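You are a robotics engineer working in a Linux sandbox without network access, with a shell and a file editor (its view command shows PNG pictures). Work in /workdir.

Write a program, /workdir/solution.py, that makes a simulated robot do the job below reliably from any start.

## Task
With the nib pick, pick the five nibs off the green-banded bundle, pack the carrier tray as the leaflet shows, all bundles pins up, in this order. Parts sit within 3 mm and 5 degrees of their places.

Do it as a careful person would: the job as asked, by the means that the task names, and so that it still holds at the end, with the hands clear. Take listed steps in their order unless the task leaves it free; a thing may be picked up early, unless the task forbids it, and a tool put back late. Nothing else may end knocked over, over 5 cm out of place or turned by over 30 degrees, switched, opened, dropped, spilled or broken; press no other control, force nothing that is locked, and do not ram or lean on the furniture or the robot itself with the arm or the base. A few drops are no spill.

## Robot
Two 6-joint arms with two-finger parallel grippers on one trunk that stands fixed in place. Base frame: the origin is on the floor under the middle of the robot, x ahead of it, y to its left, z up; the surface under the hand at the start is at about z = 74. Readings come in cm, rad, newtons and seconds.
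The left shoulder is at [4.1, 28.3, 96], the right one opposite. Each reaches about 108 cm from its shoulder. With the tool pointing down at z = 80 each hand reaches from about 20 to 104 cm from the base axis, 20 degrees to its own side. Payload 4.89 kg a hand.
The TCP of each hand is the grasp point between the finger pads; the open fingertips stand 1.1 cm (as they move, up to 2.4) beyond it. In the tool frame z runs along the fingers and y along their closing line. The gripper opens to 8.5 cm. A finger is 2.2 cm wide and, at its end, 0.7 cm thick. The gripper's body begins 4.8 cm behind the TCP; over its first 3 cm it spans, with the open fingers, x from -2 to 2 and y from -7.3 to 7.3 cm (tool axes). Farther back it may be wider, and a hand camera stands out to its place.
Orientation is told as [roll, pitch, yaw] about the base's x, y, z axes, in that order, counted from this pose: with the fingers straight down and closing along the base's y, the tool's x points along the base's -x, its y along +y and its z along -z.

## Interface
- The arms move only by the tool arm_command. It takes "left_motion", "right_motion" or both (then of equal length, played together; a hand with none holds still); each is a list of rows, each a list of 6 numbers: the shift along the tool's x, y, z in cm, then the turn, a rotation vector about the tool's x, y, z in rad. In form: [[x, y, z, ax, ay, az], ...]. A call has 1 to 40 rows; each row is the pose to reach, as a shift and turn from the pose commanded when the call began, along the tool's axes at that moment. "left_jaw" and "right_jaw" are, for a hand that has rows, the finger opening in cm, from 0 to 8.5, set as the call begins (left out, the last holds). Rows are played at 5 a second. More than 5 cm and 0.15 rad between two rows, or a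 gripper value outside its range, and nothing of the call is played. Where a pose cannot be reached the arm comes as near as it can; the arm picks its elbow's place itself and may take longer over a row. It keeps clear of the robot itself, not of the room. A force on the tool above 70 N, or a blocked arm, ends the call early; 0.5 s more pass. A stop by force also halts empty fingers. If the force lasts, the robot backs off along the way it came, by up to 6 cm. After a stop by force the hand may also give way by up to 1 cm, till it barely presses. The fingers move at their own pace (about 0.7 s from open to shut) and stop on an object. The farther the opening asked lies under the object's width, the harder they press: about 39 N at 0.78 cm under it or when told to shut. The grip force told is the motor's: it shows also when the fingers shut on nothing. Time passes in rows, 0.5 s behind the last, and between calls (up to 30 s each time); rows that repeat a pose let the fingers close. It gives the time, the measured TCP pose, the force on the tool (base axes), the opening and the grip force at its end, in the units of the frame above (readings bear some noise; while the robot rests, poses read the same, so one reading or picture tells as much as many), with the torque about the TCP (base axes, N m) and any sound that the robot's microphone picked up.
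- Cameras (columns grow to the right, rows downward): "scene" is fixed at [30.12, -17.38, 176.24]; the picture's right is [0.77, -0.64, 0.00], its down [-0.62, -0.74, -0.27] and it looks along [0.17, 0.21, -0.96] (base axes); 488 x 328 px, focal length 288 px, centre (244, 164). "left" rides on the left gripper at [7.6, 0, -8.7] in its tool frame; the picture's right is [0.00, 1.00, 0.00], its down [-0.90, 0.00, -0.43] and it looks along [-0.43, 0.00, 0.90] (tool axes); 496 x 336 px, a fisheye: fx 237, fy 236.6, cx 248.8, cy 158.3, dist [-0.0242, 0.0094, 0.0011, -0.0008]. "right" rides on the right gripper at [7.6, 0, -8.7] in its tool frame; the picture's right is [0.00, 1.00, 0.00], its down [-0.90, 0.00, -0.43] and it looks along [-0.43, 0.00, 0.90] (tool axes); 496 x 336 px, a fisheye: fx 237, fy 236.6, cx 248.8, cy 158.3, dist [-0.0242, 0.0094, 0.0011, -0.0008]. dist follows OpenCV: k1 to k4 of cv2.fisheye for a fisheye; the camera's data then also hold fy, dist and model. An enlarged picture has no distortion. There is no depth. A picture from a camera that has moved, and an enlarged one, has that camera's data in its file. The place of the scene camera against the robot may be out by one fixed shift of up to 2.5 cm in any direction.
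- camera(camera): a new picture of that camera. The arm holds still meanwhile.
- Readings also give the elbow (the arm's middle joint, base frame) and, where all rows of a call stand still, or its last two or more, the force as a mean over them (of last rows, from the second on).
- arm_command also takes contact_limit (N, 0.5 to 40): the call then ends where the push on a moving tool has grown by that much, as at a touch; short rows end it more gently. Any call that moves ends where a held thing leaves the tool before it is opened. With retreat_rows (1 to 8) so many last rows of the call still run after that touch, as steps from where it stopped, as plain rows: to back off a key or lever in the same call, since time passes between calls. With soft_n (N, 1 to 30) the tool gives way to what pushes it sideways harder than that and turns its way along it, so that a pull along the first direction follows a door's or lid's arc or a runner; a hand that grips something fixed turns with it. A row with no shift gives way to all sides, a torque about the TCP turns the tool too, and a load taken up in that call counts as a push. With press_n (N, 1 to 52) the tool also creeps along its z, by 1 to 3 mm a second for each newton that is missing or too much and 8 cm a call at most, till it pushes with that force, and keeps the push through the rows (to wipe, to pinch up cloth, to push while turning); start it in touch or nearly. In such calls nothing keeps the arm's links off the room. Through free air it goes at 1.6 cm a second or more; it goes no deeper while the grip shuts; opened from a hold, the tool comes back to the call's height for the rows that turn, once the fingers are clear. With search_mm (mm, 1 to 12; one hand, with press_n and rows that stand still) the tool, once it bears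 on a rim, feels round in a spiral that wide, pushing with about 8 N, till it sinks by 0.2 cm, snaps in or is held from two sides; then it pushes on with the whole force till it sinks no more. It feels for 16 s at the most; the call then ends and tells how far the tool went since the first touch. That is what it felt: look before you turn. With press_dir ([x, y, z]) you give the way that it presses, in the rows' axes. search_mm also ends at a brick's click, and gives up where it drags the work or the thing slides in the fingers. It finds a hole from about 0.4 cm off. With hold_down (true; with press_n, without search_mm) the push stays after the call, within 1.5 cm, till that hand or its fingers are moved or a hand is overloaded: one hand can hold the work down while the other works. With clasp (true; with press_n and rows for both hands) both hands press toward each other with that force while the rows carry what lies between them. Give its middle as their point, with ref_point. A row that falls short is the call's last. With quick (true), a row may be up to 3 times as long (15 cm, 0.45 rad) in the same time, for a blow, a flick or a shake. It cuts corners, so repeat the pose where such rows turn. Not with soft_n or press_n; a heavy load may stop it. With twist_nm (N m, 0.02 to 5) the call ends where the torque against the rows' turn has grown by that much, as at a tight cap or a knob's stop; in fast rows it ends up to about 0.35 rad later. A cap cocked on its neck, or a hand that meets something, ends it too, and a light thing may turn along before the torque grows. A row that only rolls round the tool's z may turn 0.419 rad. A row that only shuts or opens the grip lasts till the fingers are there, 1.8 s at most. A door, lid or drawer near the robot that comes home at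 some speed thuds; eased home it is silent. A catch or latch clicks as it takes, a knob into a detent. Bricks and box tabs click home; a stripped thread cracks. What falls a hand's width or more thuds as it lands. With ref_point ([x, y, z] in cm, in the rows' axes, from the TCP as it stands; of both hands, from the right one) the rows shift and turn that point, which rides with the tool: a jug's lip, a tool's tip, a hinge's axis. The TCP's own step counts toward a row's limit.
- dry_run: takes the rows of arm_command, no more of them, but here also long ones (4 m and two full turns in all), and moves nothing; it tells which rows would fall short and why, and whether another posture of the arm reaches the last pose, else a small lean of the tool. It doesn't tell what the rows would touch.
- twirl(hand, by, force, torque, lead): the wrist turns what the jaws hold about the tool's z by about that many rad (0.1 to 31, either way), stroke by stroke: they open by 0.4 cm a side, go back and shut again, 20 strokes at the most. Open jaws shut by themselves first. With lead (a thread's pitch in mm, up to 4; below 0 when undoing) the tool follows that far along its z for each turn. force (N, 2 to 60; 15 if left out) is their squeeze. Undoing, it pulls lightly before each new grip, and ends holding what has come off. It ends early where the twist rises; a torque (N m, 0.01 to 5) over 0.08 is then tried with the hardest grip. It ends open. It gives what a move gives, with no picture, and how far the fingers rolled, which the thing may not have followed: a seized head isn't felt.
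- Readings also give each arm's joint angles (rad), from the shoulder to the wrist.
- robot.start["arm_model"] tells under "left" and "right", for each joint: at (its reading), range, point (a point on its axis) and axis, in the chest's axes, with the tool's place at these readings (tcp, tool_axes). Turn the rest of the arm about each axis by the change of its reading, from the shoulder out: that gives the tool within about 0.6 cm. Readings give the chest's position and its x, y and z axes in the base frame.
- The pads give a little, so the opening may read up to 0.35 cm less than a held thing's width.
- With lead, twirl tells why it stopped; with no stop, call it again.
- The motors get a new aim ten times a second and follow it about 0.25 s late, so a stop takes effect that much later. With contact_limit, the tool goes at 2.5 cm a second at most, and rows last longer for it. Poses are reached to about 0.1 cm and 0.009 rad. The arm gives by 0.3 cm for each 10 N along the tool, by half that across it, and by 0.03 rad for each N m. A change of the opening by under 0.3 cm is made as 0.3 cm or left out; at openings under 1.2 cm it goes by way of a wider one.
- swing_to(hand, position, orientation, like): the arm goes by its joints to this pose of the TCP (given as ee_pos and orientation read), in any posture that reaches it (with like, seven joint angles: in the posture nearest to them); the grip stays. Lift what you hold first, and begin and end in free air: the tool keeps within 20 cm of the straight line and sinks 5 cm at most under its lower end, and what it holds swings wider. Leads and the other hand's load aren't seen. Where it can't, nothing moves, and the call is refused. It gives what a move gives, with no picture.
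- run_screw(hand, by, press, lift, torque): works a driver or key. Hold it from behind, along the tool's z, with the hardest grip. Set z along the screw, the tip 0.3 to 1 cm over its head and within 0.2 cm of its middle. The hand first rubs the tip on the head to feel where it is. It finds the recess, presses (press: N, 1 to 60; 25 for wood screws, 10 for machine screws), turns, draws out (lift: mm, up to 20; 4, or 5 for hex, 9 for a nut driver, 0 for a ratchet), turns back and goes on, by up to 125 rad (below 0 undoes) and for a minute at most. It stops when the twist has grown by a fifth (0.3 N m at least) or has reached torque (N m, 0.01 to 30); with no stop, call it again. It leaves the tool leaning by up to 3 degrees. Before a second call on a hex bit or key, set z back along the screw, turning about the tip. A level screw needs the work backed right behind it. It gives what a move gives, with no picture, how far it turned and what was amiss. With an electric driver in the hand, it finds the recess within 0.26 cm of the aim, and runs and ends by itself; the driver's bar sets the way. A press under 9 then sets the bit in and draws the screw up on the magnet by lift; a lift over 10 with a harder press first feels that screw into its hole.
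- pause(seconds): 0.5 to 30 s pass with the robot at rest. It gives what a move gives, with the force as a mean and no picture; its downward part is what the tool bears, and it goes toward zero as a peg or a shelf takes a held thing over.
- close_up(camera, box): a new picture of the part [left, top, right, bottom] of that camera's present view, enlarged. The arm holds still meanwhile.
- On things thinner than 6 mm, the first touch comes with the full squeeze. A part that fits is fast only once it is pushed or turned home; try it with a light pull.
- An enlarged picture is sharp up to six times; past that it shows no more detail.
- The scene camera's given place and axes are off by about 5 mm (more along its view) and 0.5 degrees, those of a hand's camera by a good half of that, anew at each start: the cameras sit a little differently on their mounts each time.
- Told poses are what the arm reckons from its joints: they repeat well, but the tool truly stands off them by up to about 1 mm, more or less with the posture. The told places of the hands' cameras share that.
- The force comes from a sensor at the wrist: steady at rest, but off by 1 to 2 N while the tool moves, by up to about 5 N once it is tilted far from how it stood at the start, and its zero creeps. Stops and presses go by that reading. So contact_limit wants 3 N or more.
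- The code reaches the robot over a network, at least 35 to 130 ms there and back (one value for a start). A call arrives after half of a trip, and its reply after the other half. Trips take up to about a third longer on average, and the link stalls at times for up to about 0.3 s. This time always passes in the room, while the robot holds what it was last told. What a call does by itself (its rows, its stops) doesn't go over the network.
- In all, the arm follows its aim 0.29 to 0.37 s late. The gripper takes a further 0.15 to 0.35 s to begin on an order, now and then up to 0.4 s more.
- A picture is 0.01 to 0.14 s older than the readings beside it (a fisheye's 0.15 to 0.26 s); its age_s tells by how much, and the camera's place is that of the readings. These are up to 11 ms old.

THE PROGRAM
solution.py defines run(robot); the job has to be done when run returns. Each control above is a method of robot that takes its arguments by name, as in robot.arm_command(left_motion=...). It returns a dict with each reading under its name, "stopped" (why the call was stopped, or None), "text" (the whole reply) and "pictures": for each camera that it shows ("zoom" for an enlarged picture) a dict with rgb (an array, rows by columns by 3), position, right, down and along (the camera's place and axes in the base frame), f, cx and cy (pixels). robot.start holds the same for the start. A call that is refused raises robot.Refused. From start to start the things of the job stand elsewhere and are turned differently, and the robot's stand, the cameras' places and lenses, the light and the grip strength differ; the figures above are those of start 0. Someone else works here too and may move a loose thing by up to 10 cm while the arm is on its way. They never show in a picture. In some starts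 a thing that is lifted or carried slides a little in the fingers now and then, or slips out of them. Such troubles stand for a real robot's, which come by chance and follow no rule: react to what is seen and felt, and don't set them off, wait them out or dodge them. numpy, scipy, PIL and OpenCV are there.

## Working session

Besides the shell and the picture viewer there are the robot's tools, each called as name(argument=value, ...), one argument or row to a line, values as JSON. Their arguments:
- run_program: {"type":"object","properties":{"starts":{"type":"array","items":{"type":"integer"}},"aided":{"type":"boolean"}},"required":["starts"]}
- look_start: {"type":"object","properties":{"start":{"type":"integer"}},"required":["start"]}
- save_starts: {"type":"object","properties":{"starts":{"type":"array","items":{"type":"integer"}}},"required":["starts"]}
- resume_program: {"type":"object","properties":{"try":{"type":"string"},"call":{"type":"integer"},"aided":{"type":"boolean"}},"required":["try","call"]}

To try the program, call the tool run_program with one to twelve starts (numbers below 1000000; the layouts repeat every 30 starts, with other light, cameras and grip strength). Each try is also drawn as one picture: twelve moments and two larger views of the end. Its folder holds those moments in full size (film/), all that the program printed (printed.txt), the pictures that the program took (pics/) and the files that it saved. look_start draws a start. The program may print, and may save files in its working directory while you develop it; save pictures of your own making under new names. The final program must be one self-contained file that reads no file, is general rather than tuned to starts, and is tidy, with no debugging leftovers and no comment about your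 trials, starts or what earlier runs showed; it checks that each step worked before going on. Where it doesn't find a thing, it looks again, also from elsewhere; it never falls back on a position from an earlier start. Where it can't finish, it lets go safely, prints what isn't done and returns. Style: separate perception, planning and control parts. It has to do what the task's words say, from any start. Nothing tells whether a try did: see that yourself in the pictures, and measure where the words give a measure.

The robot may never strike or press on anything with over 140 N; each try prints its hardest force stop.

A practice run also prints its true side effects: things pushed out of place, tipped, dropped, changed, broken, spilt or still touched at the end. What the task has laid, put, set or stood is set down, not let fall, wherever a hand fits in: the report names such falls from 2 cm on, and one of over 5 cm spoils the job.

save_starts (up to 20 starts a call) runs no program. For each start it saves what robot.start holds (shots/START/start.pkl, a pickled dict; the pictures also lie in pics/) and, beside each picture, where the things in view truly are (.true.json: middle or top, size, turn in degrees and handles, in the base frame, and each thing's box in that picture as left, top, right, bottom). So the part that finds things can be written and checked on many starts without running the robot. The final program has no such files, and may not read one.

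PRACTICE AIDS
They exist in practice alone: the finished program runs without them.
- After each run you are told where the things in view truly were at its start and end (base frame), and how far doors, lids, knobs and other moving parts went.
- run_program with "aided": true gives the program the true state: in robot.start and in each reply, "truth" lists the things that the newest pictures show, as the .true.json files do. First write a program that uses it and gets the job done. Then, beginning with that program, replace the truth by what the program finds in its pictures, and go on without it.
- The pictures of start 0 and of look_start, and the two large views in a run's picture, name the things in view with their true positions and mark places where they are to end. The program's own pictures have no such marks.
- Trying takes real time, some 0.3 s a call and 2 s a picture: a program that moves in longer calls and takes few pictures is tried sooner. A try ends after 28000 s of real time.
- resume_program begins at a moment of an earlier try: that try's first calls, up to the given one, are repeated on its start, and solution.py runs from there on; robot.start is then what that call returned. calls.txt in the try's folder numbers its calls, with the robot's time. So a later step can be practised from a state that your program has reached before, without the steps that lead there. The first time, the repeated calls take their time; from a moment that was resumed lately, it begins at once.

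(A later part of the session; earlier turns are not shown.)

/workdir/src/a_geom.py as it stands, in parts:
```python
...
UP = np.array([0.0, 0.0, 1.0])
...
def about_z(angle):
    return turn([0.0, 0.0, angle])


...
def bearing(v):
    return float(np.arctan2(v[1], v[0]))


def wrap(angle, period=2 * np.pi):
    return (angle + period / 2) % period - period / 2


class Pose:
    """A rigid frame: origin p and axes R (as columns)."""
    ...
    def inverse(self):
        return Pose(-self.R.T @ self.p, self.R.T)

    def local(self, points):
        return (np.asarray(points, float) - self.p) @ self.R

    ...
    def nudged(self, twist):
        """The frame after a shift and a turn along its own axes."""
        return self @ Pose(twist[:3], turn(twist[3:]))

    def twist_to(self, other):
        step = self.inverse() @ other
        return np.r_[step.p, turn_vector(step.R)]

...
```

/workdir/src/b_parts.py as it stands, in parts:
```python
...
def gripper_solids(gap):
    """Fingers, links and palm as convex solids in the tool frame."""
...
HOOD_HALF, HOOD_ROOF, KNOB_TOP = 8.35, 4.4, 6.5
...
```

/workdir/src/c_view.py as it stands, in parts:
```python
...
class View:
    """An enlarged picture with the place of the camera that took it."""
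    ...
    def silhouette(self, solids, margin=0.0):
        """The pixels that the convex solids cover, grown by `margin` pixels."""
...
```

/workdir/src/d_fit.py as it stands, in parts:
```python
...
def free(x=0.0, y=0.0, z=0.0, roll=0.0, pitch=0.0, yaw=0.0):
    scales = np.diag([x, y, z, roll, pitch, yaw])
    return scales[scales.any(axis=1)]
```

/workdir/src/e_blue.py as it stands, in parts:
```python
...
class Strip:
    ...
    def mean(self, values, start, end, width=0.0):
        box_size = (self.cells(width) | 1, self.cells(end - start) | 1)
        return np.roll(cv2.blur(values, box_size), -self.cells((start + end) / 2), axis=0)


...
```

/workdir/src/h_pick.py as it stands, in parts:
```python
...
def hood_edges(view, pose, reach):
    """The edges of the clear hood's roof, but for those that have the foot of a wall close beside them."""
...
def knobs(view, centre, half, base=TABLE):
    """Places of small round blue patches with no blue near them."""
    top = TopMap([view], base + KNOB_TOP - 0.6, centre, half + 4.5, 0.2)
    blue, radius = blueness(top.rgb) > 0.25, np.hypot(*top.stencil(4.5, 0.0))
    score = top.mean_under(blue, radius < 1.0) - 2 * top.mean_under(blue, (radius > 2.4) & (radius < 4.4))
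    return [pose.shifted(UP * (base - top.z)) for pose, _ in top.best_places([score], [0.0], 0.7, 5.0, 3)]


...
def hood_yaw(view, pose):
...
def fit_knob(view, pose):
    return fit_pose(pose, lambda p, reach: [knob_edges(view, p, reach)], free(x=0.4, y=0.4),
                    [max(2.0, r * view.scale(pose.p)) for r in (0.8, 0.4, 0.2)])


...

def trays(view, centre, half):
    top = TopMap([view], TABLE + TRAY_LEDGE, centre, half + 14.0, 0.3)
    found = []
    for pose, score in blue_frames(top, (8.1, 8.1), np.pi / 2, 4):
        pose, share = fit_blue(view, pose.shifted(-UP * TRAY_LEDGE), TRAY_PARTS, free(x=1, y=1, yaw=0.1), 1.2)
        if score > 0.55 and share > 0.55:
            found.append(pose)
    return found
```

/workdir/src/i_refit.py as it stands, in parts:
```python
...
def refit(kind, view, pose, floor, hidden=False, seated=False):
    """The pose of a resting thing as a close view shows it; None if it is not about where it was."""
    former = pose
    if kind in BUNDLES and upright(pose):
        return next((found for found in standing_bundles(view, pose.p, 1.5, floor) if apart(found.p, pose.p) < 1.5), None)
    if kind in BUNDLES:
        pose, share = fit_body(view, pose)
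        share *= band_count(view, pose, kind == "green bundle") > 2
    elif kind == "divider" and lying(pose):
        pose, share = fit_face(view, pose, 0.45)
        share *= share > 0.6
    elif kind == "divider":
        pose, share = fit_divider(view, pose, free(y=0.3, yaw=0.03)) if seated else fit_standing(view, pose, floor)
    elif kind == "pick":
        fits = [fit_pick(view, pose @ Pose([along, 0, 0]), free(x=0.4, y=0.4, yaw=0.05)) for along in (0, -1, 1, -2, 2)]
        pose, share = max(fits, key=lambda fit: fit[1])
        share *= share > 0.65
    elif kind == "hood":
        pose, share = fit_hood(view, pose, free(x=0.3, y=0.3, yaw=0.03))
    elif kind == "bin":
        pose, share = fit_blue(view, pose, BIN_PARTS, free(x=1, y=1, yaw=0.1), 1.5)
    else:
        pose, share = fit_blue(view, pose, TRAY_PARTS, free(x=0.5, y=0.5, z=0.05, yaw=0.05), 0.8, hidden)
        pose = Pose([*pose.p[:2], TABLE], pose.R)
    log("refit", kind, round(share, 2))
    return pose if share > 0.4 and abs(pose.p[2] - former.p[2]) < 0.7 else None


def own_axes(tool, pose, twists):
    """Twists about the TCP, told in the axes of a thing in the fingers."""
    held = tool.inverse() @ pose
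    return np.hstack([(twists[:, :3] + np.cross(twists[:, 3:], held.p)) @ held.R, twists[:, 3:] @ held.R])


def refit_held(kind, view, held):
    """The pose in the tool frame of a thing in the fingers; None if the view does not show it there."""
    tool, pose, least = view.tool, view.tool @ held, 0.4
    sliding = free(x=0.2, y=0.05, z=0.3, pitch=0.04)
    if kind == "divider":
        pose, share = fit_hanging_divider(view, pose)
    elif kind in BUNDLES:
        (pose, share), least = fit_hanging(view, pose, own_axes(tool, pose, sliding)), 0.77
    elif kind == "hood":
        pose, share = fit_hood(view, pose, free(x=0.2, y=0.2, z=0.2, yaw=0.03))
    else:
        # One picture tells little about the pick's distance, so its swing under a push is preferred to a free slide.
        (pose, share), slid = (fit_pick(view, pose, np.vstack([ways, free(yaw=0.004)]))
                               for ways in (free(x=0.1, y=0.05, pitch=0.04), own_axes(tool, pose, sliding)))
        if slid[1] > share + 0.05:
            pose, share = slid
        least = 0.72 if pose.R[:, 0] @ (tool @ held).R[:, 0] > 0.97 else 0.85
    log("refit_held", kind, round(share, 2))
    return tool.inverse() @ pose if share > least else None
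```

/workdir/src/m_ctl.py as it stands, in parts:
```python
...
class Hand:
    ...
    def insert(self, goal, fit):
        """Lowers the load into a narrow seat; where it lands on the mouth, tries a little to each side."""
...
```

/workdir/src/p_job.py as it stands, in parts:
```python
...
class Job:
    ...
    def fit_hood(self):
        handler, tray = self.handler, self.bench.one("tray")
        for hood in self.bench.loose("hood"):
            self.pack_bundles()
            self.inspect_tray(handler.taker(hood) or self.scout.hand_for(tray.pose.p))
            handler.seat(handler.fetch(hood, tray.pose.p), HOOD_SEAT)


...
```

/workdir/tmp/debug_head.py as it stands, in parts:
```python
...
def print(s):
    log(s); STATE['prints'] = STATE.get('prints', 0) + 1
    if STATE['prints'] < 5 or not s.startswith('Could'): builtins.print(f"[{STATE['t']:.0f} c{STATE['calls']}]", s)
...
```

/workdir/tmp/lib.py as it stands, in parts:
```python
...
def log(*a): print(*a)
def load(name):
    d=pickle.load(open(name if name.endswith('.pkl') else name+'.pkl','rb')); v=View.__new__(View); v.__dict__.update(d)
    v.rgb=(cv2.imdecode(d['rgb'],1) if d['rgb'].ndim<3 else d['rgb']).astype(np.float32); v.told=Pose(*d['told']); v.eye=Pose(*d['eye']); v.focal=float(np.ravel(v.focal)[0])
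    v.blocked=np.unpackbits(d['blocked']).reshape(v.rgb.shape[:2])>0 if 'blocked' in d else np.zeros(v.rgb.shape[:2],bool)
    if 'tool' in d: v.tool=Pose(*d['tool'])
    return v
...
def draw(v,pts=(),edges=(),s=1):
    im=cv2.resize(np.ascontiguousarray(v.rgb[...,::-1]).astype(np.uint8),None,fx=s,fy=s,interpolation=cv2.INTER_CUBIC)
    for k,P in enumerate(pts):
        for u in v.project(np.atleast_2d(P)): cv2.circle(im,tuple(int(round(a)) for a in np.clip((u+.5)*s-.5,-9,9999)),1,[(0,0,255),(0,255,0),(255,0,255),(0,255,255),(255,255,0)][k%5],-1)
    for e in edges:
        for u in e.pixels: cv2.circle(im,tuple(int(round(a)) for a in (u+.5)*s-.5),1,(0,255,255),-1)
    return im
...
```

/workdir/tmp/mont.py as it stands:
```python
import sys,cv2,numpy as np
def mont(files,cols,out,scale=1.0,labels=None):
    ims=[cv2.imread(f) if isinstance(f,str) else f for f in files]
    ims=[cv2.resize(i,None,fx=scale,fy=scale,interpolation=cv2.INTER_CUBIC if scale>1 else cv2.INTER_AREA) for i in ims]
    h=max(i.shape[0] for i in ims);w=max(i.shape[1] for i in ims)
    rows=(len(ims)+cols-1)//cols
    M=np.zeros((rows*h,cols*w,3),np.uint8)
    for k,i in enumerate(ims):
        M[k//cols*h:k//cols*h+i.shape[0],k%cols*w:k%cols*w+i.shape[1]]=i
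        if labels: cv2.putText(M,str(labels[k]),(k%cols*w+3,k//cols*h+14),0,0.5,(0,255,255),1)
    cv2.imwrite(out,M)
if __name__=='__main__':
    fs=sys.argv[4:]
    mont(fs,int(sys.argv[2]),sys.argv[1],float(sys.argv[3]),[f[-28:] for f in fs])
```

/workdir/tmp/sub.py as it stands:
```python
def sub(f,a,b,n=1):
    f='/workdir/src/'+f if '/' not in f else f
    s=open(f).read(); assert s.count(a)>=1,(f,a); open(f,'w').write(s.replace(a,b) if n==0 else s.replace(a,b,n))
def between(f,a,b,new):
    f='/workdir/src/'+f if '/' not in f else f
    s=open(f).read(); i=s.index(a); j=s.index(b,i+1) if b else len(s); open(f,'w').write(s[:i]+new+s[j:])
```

```bash
cd /workdir && grep "calibrated" runs/042_start257/log.txt; cat runs/041_start257/pics/643_zoom.json | head -c 900; echo; cat tmp/debug_head.py | head -70; grep -l "refit_held hood" runs/*/log.txt | wc -l; grep -h "refit_held hood\|refit hood" runs/0[23]*/log.txt | awk '{print $(NF-2), $NF}' | sort | awk '{a[$1]=a[$1]" "$2} END {for (k in a) print k, a[k]}'
```

```text
[52 c28 v12] calibrated left [ 0.058 -0.123 -0.325  0.001  0.001 -0.002] [88.334 -6.87  74.096] [0.025 0.011 0.008 0.011 0.015 0.019 0.013]
[86 c44 v19] calibrated right [-0.072 -0.13  -0.097  0.     0.003 -0.002] [88.294 -6.808 73.994] [0.048 0.014 0.014 0.008 0.006 0.015 0.02 ]
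{"position": [68.65, -3.66, 96.91], "right": [-0.1514, 0.9885, 0.0036], "down": [0.7928, 0.1193, 0.5976], "along": [0.5903, 0.0933, -0.8018], "f": 290.2, "cx": 245.9, "cy": 267.5, "age_s": 0.229}


# debugging aids
import pickle, traceback, time
np.set_printoptions(precision=3, suppress=True, linewidth=170)
STATE = dict(t=0, calls=0, views=0, truth=[])
NAMES = {"bundle": "picked tube bundle", "green bundle": "green-banded bundle", "divider": "slotted divider", "pick": "nib pick", "hood": "dust hood", "tray": "carrier tray"}
import builtins
def log(*a):
    with open('log.txt', 'a') as f: builtins.print(f"[{STATE['t']:.0f} c{STATE['calls']} v{STATE['views']}]", *a, file=f)
def print(s):
    log(s); STATE['prints'] = STATE.get('prints', 0) + 1
    if STATE['prints'] < 5 or not s.startswith('Could'): builtins.print(f"[{STATE['t']:.0f} c{STATE['calls']}]", s)
def log_trace():
    tb = traceback.extract_tb(__import__("sys").exc_info()[2]); log("  at", " > ".join(f"{f.name}:{f.lineno}" for f in tb))
def log_reply(hand, reply, stopped, miss):
    STATE['t'] = reply['t']; STATE['calls'] += 1
    extra = [l for l in reply['text'].split('\n') if l and not l.startswith(('left_', 'right_', 'chest', 't:'))]
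    if stopped or (extra and any(k in ' '.join(extra).lower() for k in ('sound', 'thud', 'click'))):
        log("   reply", hand.name, stopped and stopped.replace("the force on the tool changed by as much as was asked; the commanded pose now lies on the row's line, as far along as the tool got", "CONTACT"), miss[:3], hand.force, hand.gap, ' | '.join(extra)[:260] if stopped == 'fell short' or not stopped else [e for e in extra if 'ound' in e])
def log_view(hand, v):
    STATE['calls'] += 1; STATE['views'] += 1
    d = dict(v.__dict__); d['rgb'] = cv2.imencode('.png', v.rgb.astype(np.uint8))[1]
    for k in ('told', 'eye', 'tool'): d[k] = (d[k].p, d[k].R)
    d['blocked'] = np.packbits(v.blocked); d['gap'] = hand.gap
    d['truth'] = STATE['truth'] = hand.robot.last.get('truth') or []
    d['things'] = [(t.kind, t.pose.p, t.pose.R, t.lost, t.seat is not None, t is hand.load) for t in hand.bench.things]
    d['held'] = (hand.held.p, hand.held.R) if hand.load else None
    pickle.dump(d, open(f"v{STATE['views']:03d}.pkl", 'wb'))
def log_change(thing, pose):
    tw = thing.pose.twist_to(pose); mid = pose([0, 0, 3.39]) if thing.kind in BUNDLES else pose.p
    T = [t for t in STATE['truth'] if t['name'] == NAMES[thing.kind]]; s = ''
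    if T:
        t = min(T, key=lambda t: np.linalg.norm(np.array(t['centre']) - mid))
        s = f"vs truth {(mid - t['centre']).round(2)} yaw {np.degrees(pose.yaw):.1f}/{t['yaw']} tilt {np.degrees(np.arccos(min(1, abs(pose.R[2, 2])))):.1f}/{t.get('tilt')}"
    log("  seen", thing.kind, mid.round(2), "change", (pose.p - thing.pose.p).round(2), np.degrees(tw[3:]).round(1), s)
import io, zlib, base64
class Packer(pickle.Pickler):
    def persistent_id(self, o):
        if isinstance(o, Spy) or isinstance(o, View): return ('none', '')
        if isinstance(o, type) and o.__module__ == Pose.__module__: return ('class', o.__name__)
        if isinstance(o, type) and issubclass(o, Exception): return ('none', '')
        if isinstance(o, np.ndarray) and o.ndim == 3 and o.size > 1e5: return ('array', o.shape)
class Unpacker(pickle.Unpickler):
    def persistent_load(self, pid): return {'none': lambda a: None, 'class': lambda a: globals()[a], 'array': lambda a: np.zeros(a, np.uint8)}[pid[0]](pid[1])
def snapshot():
    job = STATE.get('job')
    if job:
        f = io.BytesIO(); Packer(f).dump(job)
        with open('states.pkl', 'ab') as g: pickle.dump((STATE['calls'], zlib.compress(f.getvalue())), g)
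class Spy:
    def __init__(self, robot): self._r, self.last = robot, {}
    def __getattr__(self, n):
        a = getattr(self._r, n)
        if n in ('close_up', 'camera', 'arm_command'):
            def f(**k):
                snapshot(); r = a(**k)
                if n != 'arm_command': self.last = r
                return r
            return f
        return a
SAVED = None
def experiment(job):
    steps = job.steps()[1:]; job.steps = lambda: steps; STATE['job'] = None; job.run()
def run(robot):
    t0 = time.time(); robot = Spy(robot)
    if SAVED:
        job = Unpacker(io.BytesIO(zlib.decompress(base64.b64decode(SAVED)))).load()
        job.troubles = (Trouble, robot.Refused, ValueError); job.scout.panoramas = []
        for h in job.hands.values(): h.robot, h.jaw = robot, None
74
refit_held  0.47 0.48 0.65 0.66 0.68 0.68 0.7 0.74 0.74 0.76 0.81 0.81 0.83 0.85 0.86 0.86 0.86 0.87 0.87 0.87 0.88 0.89 0.89 0.89 0.89 0.89 0.89 0.89 0.9 0.9 0.91 0.91 0.91 0.92 0.92 0.92 0.92 0.92 0.92 0.93 0.93 0.93 0.93 0.94 0.94 0.94 0.94 0.94 0.94 0.94 0.94 0.95 0.95 0.95 0.95 0.96 0.96 0.96 0.96 0.96 0.96 0.97 0.97 0.97 0.97 0.98 0.98 0.99 0.99 1.0
refit  0.0 0.25 0.26 0.26 0.26 0.26 0.31 0.63 0.66 0.67 0.67 0.67 0.67 0.69 0.69 0.69 0.69 0.69 0.72 0.72 0.73 0.73 0.77 0.77 0.77 0.78 0.79 0.79 0.8 0.83 0.85 0.86 0.86 0.87 0.88 0.88 0.89 0.9 0.91 0.91 0.92 0.92 0.92 0.93 0.93 0.93 0.93 0.93 0.95 0.95 0.95 0.95 0.95 0.95 0.96 0.96 0.96 0.96 0.96 0.96 0.98 0.98 0.98 0.98 0.98 0.99 0.99 0.99 0.99 0.99 0.99 0.99 0.99 0.99 0.99 0.99 1.0 1.0 1.0 1.0 1.0 1.0 1.0 1.0 1.0 1.0 1.0 1.0 1.0 1.0 1.0 1.0 1.0 1.0 1.0 1.0 1.0 1.0 1.0
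```

```bash
cd /workdir && cat > tmp/h1.py <<'EOF'
from lib import *
import re, json, os
from PIL import Image
items=[]
for f in sorted(glob.glob('runs/0[234]*/log.txt')):
    d=os.path.dirname(f)
    if int(d[5:8])<21: continue
    for l in open(f):
        m=re.match(r'\[\d+ c\d+ v(\d+)\] (refit_held|refit) hood ([\d.]+)',l)
        if m and os.path.exists(f'{d}/v{int(m[1]):03d}.pkl'):
            v=load(f'{d}/v{int(m[1]):03d}.pkl')
            T=[t for t in v.truth if t['name']=='dust hood']
            if not T: continue
            h=[t for t in v.things if t[0]=='hood'][0]
            pose=v.tool@Pose(*v.held) if m[2]=='refit_held' else Pose(h[1],h[2])
            items.append((f'{d}/v{int(m[1]):03d}',m[2],pose.p,pose.R,T[0]['centre'],T[0]['yaw'],float(m[3])))
pickle.dump(items,open('tmp/hsets.pkl','wb'))
print(len(items))
for it in items:
    if it[-1]<0.7: print(it[0],it[1],it[2],np.degrees(Pose(it[2],it[3]).yaw).round(1),it[4:])
EOF
PYTHONPATH=tmp python3 tmp/h1.py
```

```text
Traceback (most recent call last):
  File "/workdir/tmp/h1.py", line 1, in <module>
    from lib import *
  File "/workdir/tmp/lib.py", line 3, in <module>
    for _f in sorted(glob.glob('/workdir/src/[a-y]_*.py')): exec(compile(open(_f).read(),_f,'exec'))
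                                                            ~~~~^^^^^^^^^^^^^^^^^^^^^^^^^^^^^^^^^^^^
  File "/workdir/src/a_geom.py", line 8, in <module>
    import cv2
ModuleNotFoundError: No module named 'cv2'
```

```bash
cd /workdir && echo $PYTHONPATH; python3 tmp/h1.py
```

```text
147
runs/023_start34/v142 refit [ 74.086 -11.802  74.   ] 11.9 ([73.7, -10.7, 78.9], -78.0, 0.31)
runs/023_start52/v285 refit [ 85.158 -13.997  74.   ] 4.3 ([84.9, -14.3, 78.9], -177.0, 0.26)
runs/023_start52/v293 refit [ 85.294 -14.245  74.   ] 3.1 ([84.9, -14.3, 78.9], -177.0, 0.26)
runs/023_start52/v301 refit [ 85.16  -14.164  74.   ] 4.3 ([84.9, -14.3, 78.9], -177.0, 0.25)
runs/023_start52/v309 refit [ 85.152 -14.219  74.   ] 4.3 ([84.9, -14.3, 78.9], -177.0, 0.26)
runs/023_start52/v317 refit [ 85.297 -14.279  74.   ] 3.1 ([84.9, -14.3, 78.9], -177.0, 0.26)
```

```bash
cd /workdir && cat > tmp/h2.py <<'EOF'
from lib import *
import json
from PIL import Image
ref=load('runs/042_start257/v136'); cal=np.array([-0.072,-0.13,-0.097,0.,0.003,-0.002])
mount=ref.tool.inverse()@ref.told
corr=ref.told.twist_to(ref.eye)
def pic(n,gap):
    d=json.load(open(f'runs/041_start257/pics/{n}_zoom.json')); d['rgb']=np.array(Image.open(f'runs/041_start257/pics/{n}_zoom.png').convert('RGB'))
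    v=View(d,corr); v.tool=v.told@mount.inverse()
    v.blocked=v.silhouette(map(v.tool,gripper_solids(gap)),v.focal*0.1/11)
    return v
if __name__=='__main__':
    held=Pose(*ref.held); print(held.p, np.degrees((ref.tool@held).yaw))
    ims=[]
    for n,gap in [(637,4.05),(643,2.5),(674,4.05),(681,2.5),(729,4.05),(735,2.5),(768,4.05),(774,2.5),(789,4.05),(795,2.5),(863,4.05),(869,2.5)]:
        v=pic(n,gap)
        if gap>3:
            p=knobs(v,v.tool.p,6)[0]; p=Pose(p.p,about_z(bearing(-v.tool.R[:,0])))
        else: p=v.tool@held
        out=[]
        for dy in (0,-3,3,-6,6,-9,9,-12,12):
            q,s=fit_hood(v,p@Pose(R=about_z(np.radians(dy))),free(x=.2,y=.2,z=.2*(gap<3),yaw=.03)); out.append((round(np.degrees(wrap(q.yaw-p.yaw)),1),round(s,2)))
        k=fit_knob(v,p)[0]
        print(n,p.p,np.degrees(hood_yaw(v,k)),[(float(a),b) for a,b in out])
EOF
python3 tmp/h2.py
```

```text
[ 0.902 -0.     7.071] 98.67835120639462
637 [ 96.507 -29.917  74.   ] 2.0 [(1.0, 0.77), (1.0, 0.76), (1.0, 0.77), (-0.5, 0.75), (1.0, 0.8), (-5.2, 0.63), (4.2, 0.64), (-11.3, 0.61), (11.8, 0.62)]
643 [78.264 -2.095 82.787] 81.0 [(1.1, 0.64), (1.1, 0.66), (2.5, 0.64), (-1.5, 0.68), (7.2, 0.53), (-12.7, 0.57), (10.6, 0.59), (-12.6, 0.57), (10.1, 0.61)]
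674 [ 96.603 -29.988  74.   ] 81.0 [(-0.1, 0.64), (-8.2, 0.85), (1.1, 0.61), (-8.1, 0.85), (4.1, 0.61), (-8.1, 0.84), (9.1, 0.62), (-8.1, 0.84), (10.7, 0.64)]
681 [78.364 -2.197 82.643] 79.0 [(1.0, 0.6), (-5.3, 0.63), (3.0, 0.62), (-6.6, 0.65), (5.1, 0.6), (-7.3, 0.67), (6.1, 0.59), (-11.3, 0.63), (11.9, 0.59)]
729 [ 96.636 -29.917  74.   ] 79.0 [(-1.2, 0.6), (-7.1, 0.66), (0.8, 0.61), (-11.0, 0.84), (5.7, 0.61), (-10.9, 0.83), (12.1, 0.61), (-10.9, 0.83), (12.4, 0.62)]
735 [78.388 -2.144 82.683] 78.0 [(2.5, 0.55), (-4.8, 0.6), (4.6, 0.54), (-6.8, 0.64), (10.4, 0.57), (-9.6, 0.76), (10.5, 0.58), (-8.2, 0.7), (11.9, 0.61)]
768 [ 96.518 -29.926  74.   ] 77.0 [(-1.0, 0.61), (-3.2, 0.6), (2.1, 0.6), (-11.8, 0.73), (5.6, 0.63), (-12.5, 0.84), (12.0, 0.63), (-12.5, 0.83), (12.4, 0.63)]
774 [78.344 -2.105 82.398] 77.0 [(0.4, 0.58), (-2.2, 0.59), (0.2, 0.57), (-6.7, 0.63), (2.1, 0.59), (-11.0, 0.76), (12.3, 0.58), (-10.9, 0.78), (14.9, 0.58)]
789 [ 96.656 -29.953  74.   ] 81.0 [(-3.3, 0.64), (-3.8, 0.62), (4.5, 0.59), (-9.7, 0.78), (4.6, 0.6), (-9.7, 0.78), (5.6, 0.62), (-9.7, 0.78), (12.8, 0.61)]
795 [78.147 -2.226 82.628] 80.0 [(-1.4, 0.62), (-2.3, 0.65), (0.6, 0.6), (-7.2, 0.75), (7.6, 0.61), (-3.9, 0.65), (11.1, 0.58), (-7.3, 0.81), (13.9, 0.61)]
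863 [ 96.686 -29.633  74.   ] 87.0 [(-1.3, 0.79), (-1.3, 0.8), (-1.4, 0.82), (-1.3, 0.79), (5.8, 0.64), (-4.0, 0.7), (5.9, 0.64), (-7.4, 0.65), (11.9, 0.63)]
869 [78.295 -2.127 82.705] 87.0 [(-0.6, 0.82), (-0.6, 0.82), (3.1, 0.66), (-0.3, 0.69), (6.0, 0.63), (-4.8, 0.63), (9.3, 0.62), (-12.3, 0.58), (13.5, 0.63)]
```

```bash
cd /workdir && cat > tmp/h3.py <<'EOF'
from h2 import *
held=Pose(*ref.held); ims=[]
for n,gap,dy in [(637,4.05,0),(643,2.5,0),(681,2.5,-9),(674,4.05,-9)]:
    v=pic(n,gap)
    if gap>3:
        p=knobs(v,v.tool.p,6)[0]; p=Pose(p.p,about_z(bearing(-v.tool.R[:,0])))
    else: p=v.tool@held
    q,s=fit_hood(v,p@Pose(R=about_z(np.radians(dy))),free(x=.2,y=.2,z=.2*(gap<3),yaw=.03))
    print(q.local(v.eye.p))
    sq=lambda z:np.vstack([np.array([[HOOD_HALF,y,z] for y in np.arange(-8,8.1,1)])@about_z(k*np.pi/2).T for k in range(4)])
    ims.append(draw(v,[q(sq(HOOD_ROOF)),q(sq(0))],[hood_edges(v,q,5)],s=1.5))
cv2.imwrite('tmp/o.png',np.vstack([np.hstack(ims[:2]),np.hstack(ims[2:])]))
EOF
python3 tmp/h3.py
```

```text
[-10.994   0.06   20.02 ]
[ 0.002  9.724 14.505]
[-1.402  9.591 14.324]
[-11.033  -1.684  20.03 ]
```

View /workdir/tmp/o.png

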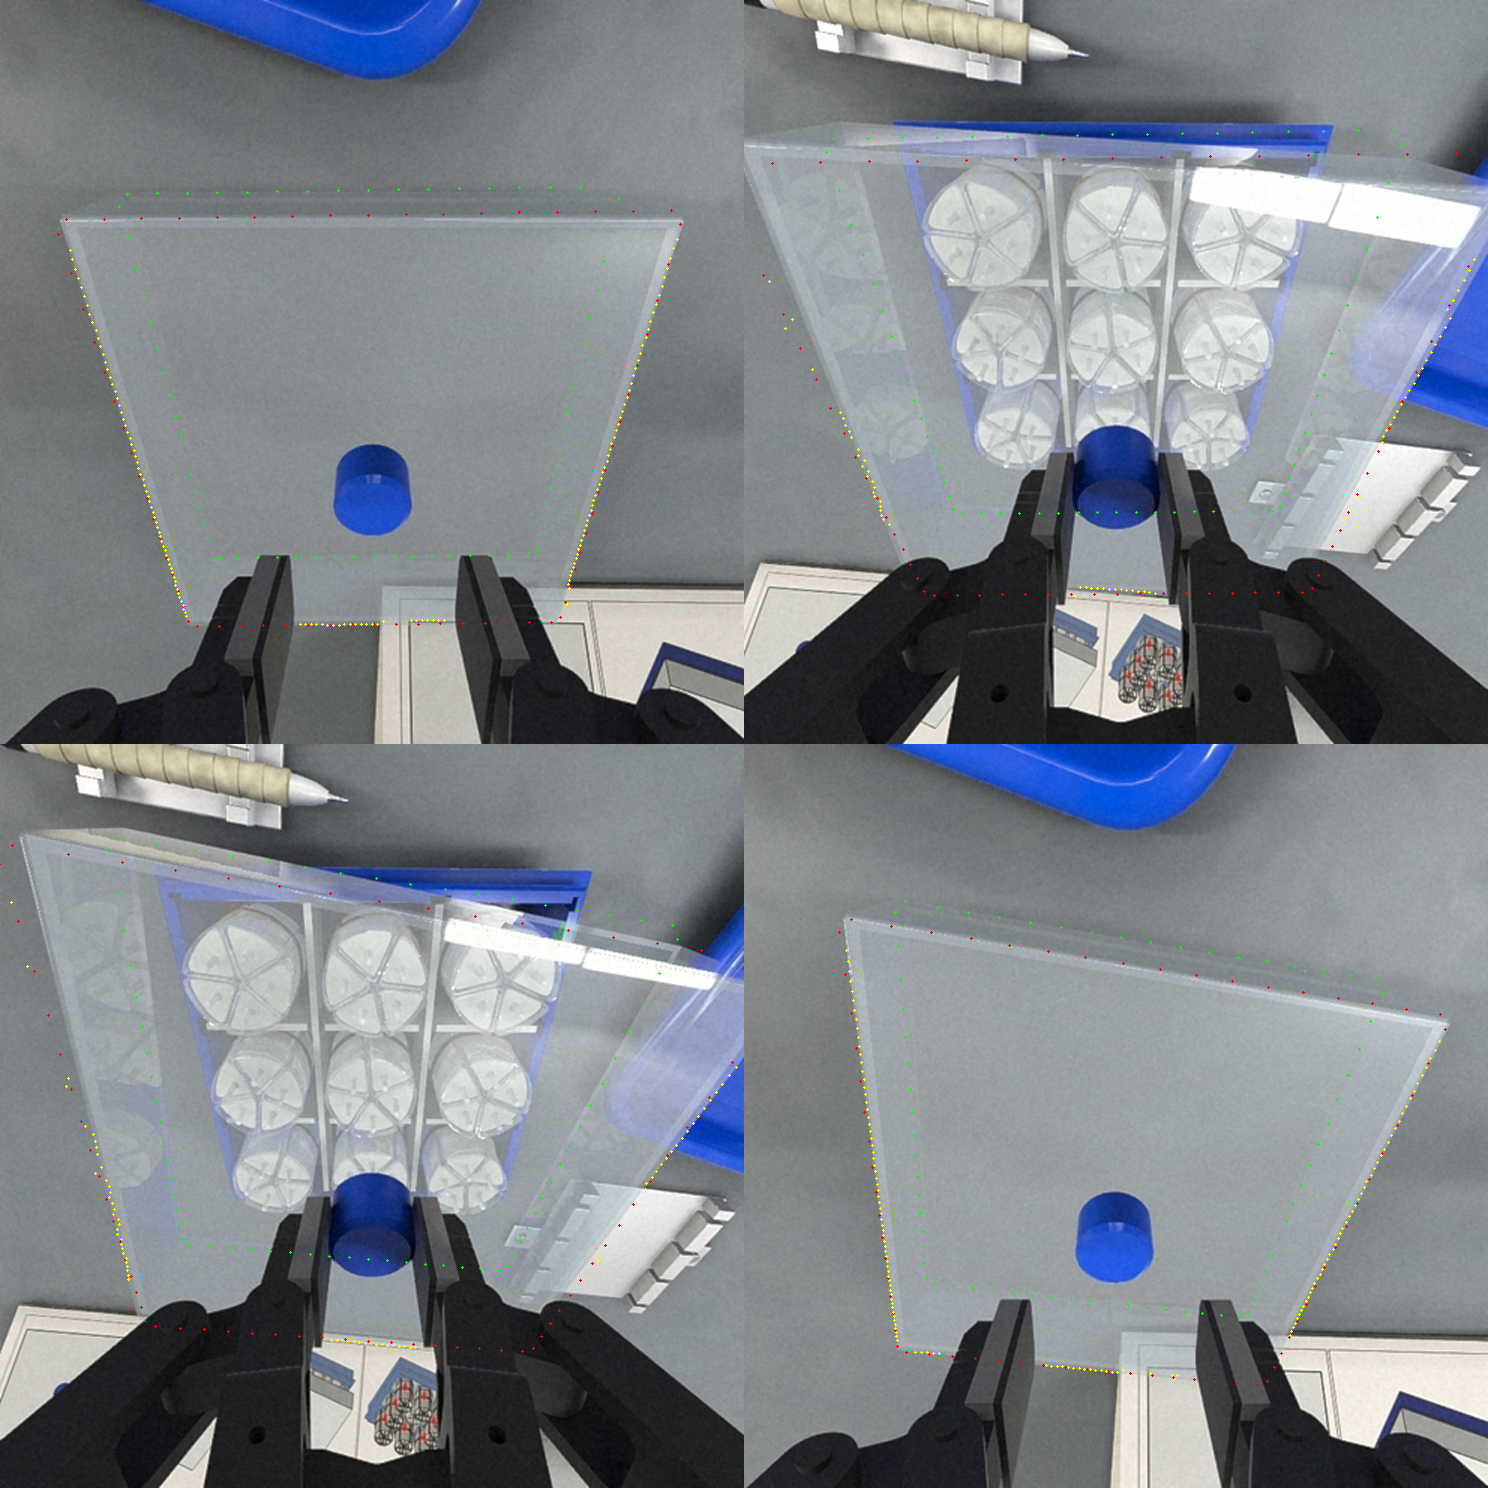

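```bash
cd /workdir && cat > tmp/h4.py <<'EOF'
from h2 import *
import time
def hood_turned(view, pose, freedoms, pitches=(), tool=None):
    pass
held=Pose(*ref.held); ims=[]
sliding = free(x=0.2, y=0.1, z=0.3, pitch=0.04)
for n in (643,681,735,774,795,869):
    v=pic(n,2.5); t0=time.time()
    p=v.tool@held; out=[]
    for dy in np.arange(-15,15.1,3):
        for dp in (-6,-3,0,3,6):
            s0=v.tool@Pose().nudged(np.array([0,0,0,0,np.radians(dp),0]))@held@Pose(R=about_z(np.radians(dy)))
            q,s=fit_hood(v,s0,np.vstack([own_axes(v.tool,s0,sliding),free(yaw=.03)]))
            out.append((round(s,2),dy,dp,q))
    out.sort(key=lambda o:-o[0])
    print(n,round(time.time()-t0,1))
    for s,dy,dp,q in out[:8]: print('   ',s,dy,dp,(q.p-p.p).round(2),np.degrees(p.twist_to(q)[3:]).round(1))
    q=out[0][3]
    sq=lambda z:np.vstack([np.array([[HOOD_HALF,y,z] for y in np.arange(-8,8.1,1)])@about_z(k*np.pi/2).T for k in range(4)])
    ims.append(draw(v,[q(sq(HOOD_ROOF)),q(sq(0))],[hood_edges(v,q,5)],s=1))
cv2.imwrite('tmp/o.png',np.vstack([np.hstack(ims[:3]),np.hstack(ims[3:])]))
EOF
python3 tmp/h4.py
```

```text
643 2.9
    0.82 -3.0 -3 [ 0.04  0.07 -0.52] [-2.  -0.  -1.6]
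    0.79 0.0 -6 [-0.21  0.01 -0.54] [ 1.  -0.1 -1.7]
    0.76 -3.0 -6 [-0.08  0.04 -0.6 ] [ 0.2  0.1 -3.1]
    0.75 -6.0 -3 [-0.05  0.03 -0.48] [-1.5 -0.  -2.1]
    0.75 -3.0 3 [-0.27 -0.01 -0.49] [ 1.1 -0.  -1.9]
    0.73 -3.0 0 [-0.28 -0.02 -0.48] [ 1.2  0.  -1.8]
    0.73 0.0 3 [-0.34 -0.02 -0.44] [ 1.4  0.  -1.2]
    0.72 0.0 6 [-0.36 -0.02 -0.42] [ 1.5 -0.  -1.2]
681 2.8
    0.8 -12.0 -3 [-0.03  0.05 -0.39] [-1.  -0.  -8.9]
    0.8 -9.0 -6 [-0.02  0.05 -0.4 ] [-1.  -0.  -8.9]
    0.79 -9.0 -3 [-0.02  0.06 -0.4 ] [-1.  -0.1 -8.9]
    0.79 -9.0 3 [-0.03  0.06 -0.4 ] [-0.9 -0.1 -8.9]
    0.75 -12.0 3 [-0.09  0.05 -0.33] [-0.9 -0.1 -8.4]
    0.75 -9.0 0 [-0.19  0.01 -0.26] [-0.7 -0.1 -6.9]
    0.74 -6.0 -6 [ 0.41  0.1  -0.32] [-6.4 -0.3 -5.4]
    0.73 -6.0 6 [-0.44 -0.05 -0.26] [ 2.2  0.2 -7.8]
735 2.6
    0.81 -12.0 0 [ 0.18  0.09 -0.02] [-3.1 -0.3 -7.2]
    0.81 -9.0 3 [ 0.12  0.07 -0.02] [-2.5 -0.2 -7.7]
    0.8 -12.0 3 [ 0.1   0.07 -0.01] [-2.3 -0.4 -8. ]
    0.8 -9.0 -3 [ 0.19  0.08 -0.03] [-3.1 -0.2 -7.4]
    0.8 -9.0 0 [ 0.17  0.08 -0.02] [-3.  -0.2 -7.3]
    0.79 -15.0 0 [0.09 0.05 0.02] [-2.5 -0.2 -7.8]
    0.79 -6.0 -3 [ 0.34  0.09 -0.02] [-4.8 -0.3 -6.2]
    0.78 -12.0 -3 [ 0.17  0.08 -0.02] [-3.  -0.2 -7.5]
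774 2.6
    0.81 -15.0 6 [0.05 0.08 0.07] [-1.7 -0.5 -9.9]
    0.8 -12.0 3 [0.18 0.08 0.07] [-3.  -0.4 -9. ]
    0.78 -12.0 0 [0.24 0.09 0.07] [-3.6 -0.4 -8.5]
    0.78 -9.0 -3 [0.38 0.1  0.07] [-5.2 -0.4 -7.6]
    0.77 -12.0 -6 [0.35 0.08 0.09] [-5.  -0.3 -7.5]
    0.77 -12.0 -3 [0.28 0.09 0.06] [-3.9 -0.3 -8.3]
    0.77 -9.0 -6 [0.46 0.1  0.06] [-5.7 -0.4 -7. ]
    0.77 -9.0 0 [0.28 0.09 0.05] [-3.8 -0.3 -8.4]
795 2.6
    0.8 -12.0 0 [ 0.08  0.05 -0.08] [-0.7 -0.1 -7. ]
    0.8 -9.0 -3 [ 0.26  0.1  -0.  ] [-3.4 -0.2 -4.8]
    0.77 -12.0 -3 [ 0.32  0.09 -0.02] [-3.8 -0.2 -5.5]
    0.77 -9.0 3 [ 0.08  0.06 -0.09] [-0.5 -0.1 -7.2]
    0.77 -6.0 -6 [ 0.34  0.09 -0.04] [-3.8 -0.1 -4.5]
    0.75 -15.0 6 [-0.1   0.08 -0.  ] [ 0.3 -0.4 -7.6]
    0.75 -6.0 -3 [ 0.32  0.1  -0.04] [-3.6 -0.2 -4.6]
    0.75 -6.0 0 [ 0.31  0.1  -0.04] [-3.5 -0.2 -4.6]
869 2.5
    0.83 0.0 3 [ 0.02  0.04 -0.03] [-1.1  0.   0. ]
    0.8 -3.0 0 [0.15 0.08 0.01] [-2.8 -0.1  1.8]
    0.79 -3.0 -3 [ 0.16  0.09 -0.01] [-2.9  0.   1.9]
    0.79 0.0 -3 [ 0.15  0.09 -0.  ] [-2.8  0.   1.8]
    0.79 0.0 0 [0.14 0.09 0.  ] [-2.7  0.   1.7]
    0.77 3.0 -6 [ 0.43  0.12 -0.03] [-5.3  0.2  3.7]
    0.76 0.0 -6 [0.23 0.1  0.01] [-3.7  0.1  2.5]
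    0.75 -3.0 3 [-0.16  0.03 -0.05] [ 1.1 -0.  -1.3]
```

View /workdir/tmp/o.png

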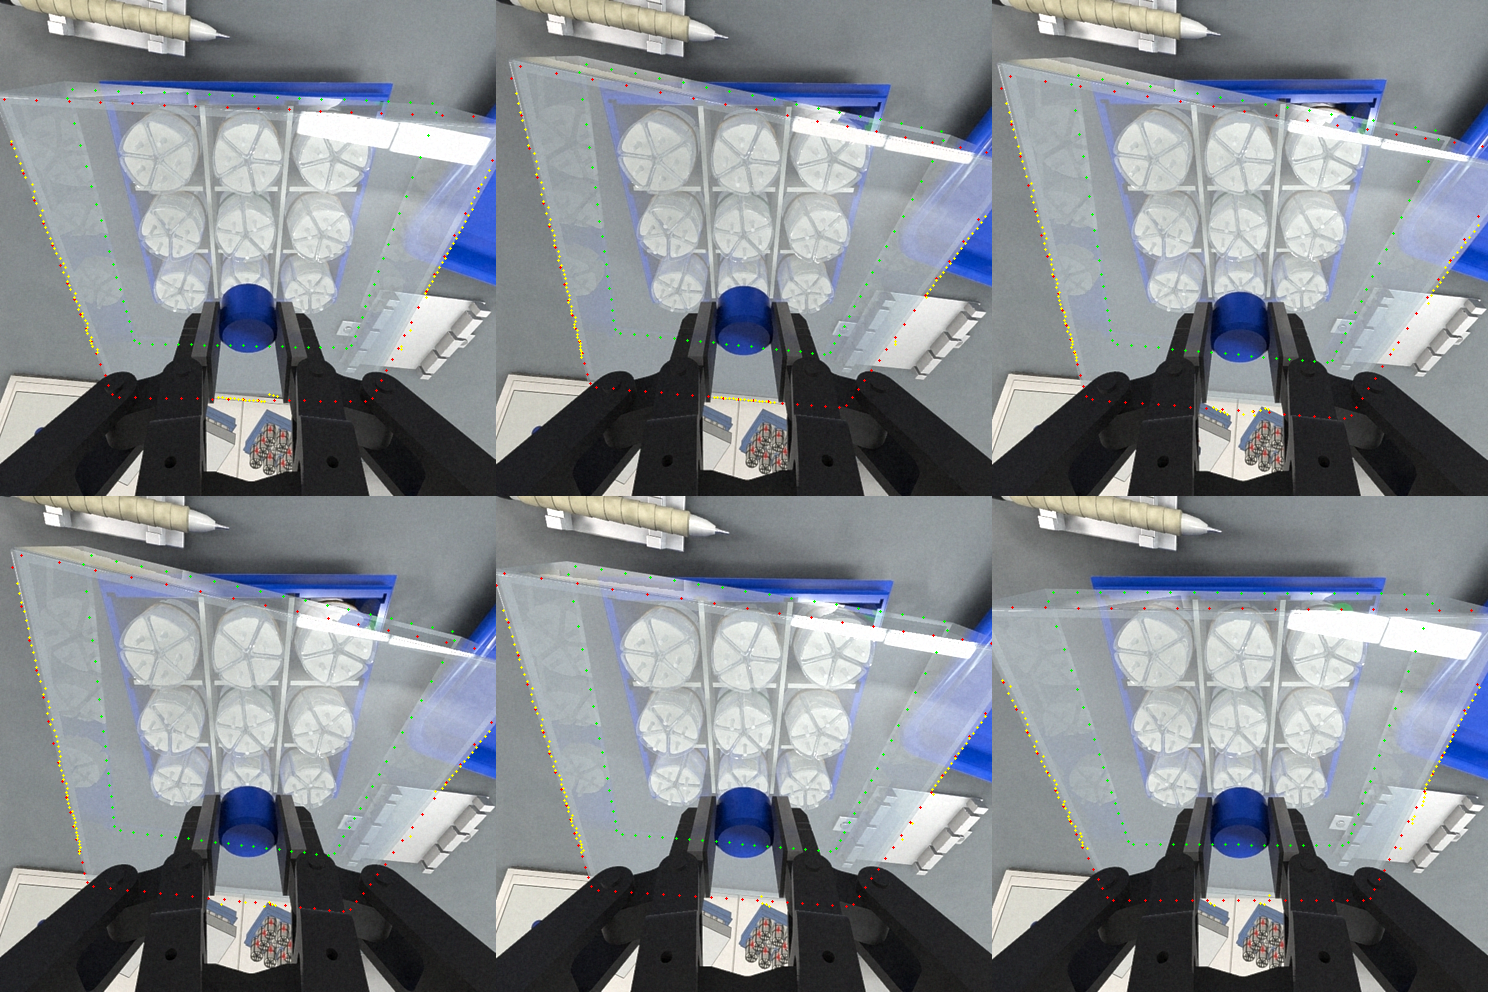

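```bash
cd /workdir && python3 - <<'EOF'
import sys; sys.path.insert(0,'tmp')
from sub import *
sub('src/h_pick.py','''def trays(view''','''def refit_hood(view, pose, freedoms, sinkings=(0.0,)):
    """Fits the hood from many first guesses, as it may have turned about its round knob or slid down."""
    guesses = [pose @ Pose(-UP * sunk, about_z(turn)) for sunk in sinkings for turn in sorted(np.arange(-5, 6) * 0.05, key=abs)]
    fits = [fit_hood(view, guess, freedoms) for guess in guesses]
    best = max(share for _, share in fits)
    return next(fit for fit in fits if fit[1] >= best - 0.02)


def trays(view''')
sub('src/i_refit.py','pose, share = fit_hood(view, pose, free(x=0.3, y=0.3, yaw=0.03))','pose, share = refit_hood(view, pose, free(x=0.3, y=0.3, yaw=0.03))')
sub('src/i_refit.py','pose, share = fit_hood(view, pose, free(x=0.2, y=0.2, z=0.2, yaw=0.03))','pose, share = refit_hood(view, pose, free(x=0.2, y=0.2, z=0.2, yaw=0.03), (0.0, 0.5))')
EOF
cat > tmp/h5.py <<'EOF'
from h2 import *
import time
held=Pose(*ref.held)
for n in (643,681,735,774,795,869):
    v=pic(n,2.5); p=v.tool@held; t0=time.time()
    q,s=refit_hood(v,p,free(x=0.2, y=0.2, z=0.2, yaw=0.03),(0,.5)); print(n,round(s,2),(q.p-p.p).round(2),np.degrees(p.twist_to(q)[3:]).round(1),round(time.time()-t0,1))
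rng=np.random.default_rng(0); E={}
for name,kind,p,R,c,yaw,s0 in pickle.load(open('tmp/hsets.pkl','rb')):
    if s0<0.4: continue
    v=load(name); p=Pose(p,R); H=kind=='refit_held'; fr=free(x=.2,y=.2,z=.2,yaw=.03) if H else free(x=.3,y=.3,yaw=.03)
    row=[]
    for k,(q,s) in enumerate([fit_hood(v,p,fr),refit_hood(v,p,fr,(0,.5)[:1+H]),refit_hood(v,p@Pose(UP*rng.uniform(0,.6)*H,about_z(rng.uniform(-.2,.2))),fr,(0,.5)[:1+H])]):
        e=np.r_[q.p+UP*3.25-c,(np.degrees(q.yaw)-yaw+45)%90-45,s]; E.setdefault((kind,k),[]).append(e); row.append(e)
    if max(abs(e[3]) for e in row)>1.4 or max(abs(e[:3]).max() for e in row)>.3: print(name,kind,*[e.round(2) for e in row])
for k,e in E.items(): print(k,len(e),np.mean(e,0).round(2),np.std(e,0).round(2),np.min(e,0)[4].round(2))
EOF
python3 tmp/h5.py
```

```text
643 0.83 [-0.08 -0.01 -0.58] [-0.   0.  -2.7] 1.0
681 0.8 [-0.11  0.05 -0.39] [-0.  -0.  -9.8] 1.0
735 0.76 [-0.05  0.07 -0.08] [-0.   0.  -9.6] 0.9
774 0.77 [-0.02  0.09  0.01] [ -0.    0.  -10.9] 1.0
795 0.81 [ 0.03  0.08 -0.08] [-0.   0.  -7.3] 1.0
869 0.82 [-0.03  0.03 -0.08] [ 0.   0.  -0.6] 1.0
('refit', 0) 81 [-0.    0.01  0.05 -0.08  0.93] [0.06 0.05 0.   0.43 0.08] 0.72
('refit', 1) 81 [-0.    0.01  0.05 -0.08  0.94] [0.06 0.05 0.   0.44 0.08] 0.72
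('refit', 2) 81 [-0.    0.01  0.05 -0.03  0.94] [0.06 0.06 0.   0.44 0.08] 0.72
('refit_held', 0) 60 [-0.01  0.02  0.01 -0.06  0.92] [0.05 0.06 0.05 0.31 0.04] 0.81
('refit_held', 1) 60 [-0.01  0.02  0.01 -0.07  0.92] [0.05 0.06 0.05 0.31 0.04] 0.81
('refit_held', 2) 60 [-0.01  0.02  0.01 -0.08  0.92] [0.05 0.06 0.05 0.33 0.04] 0.8
```

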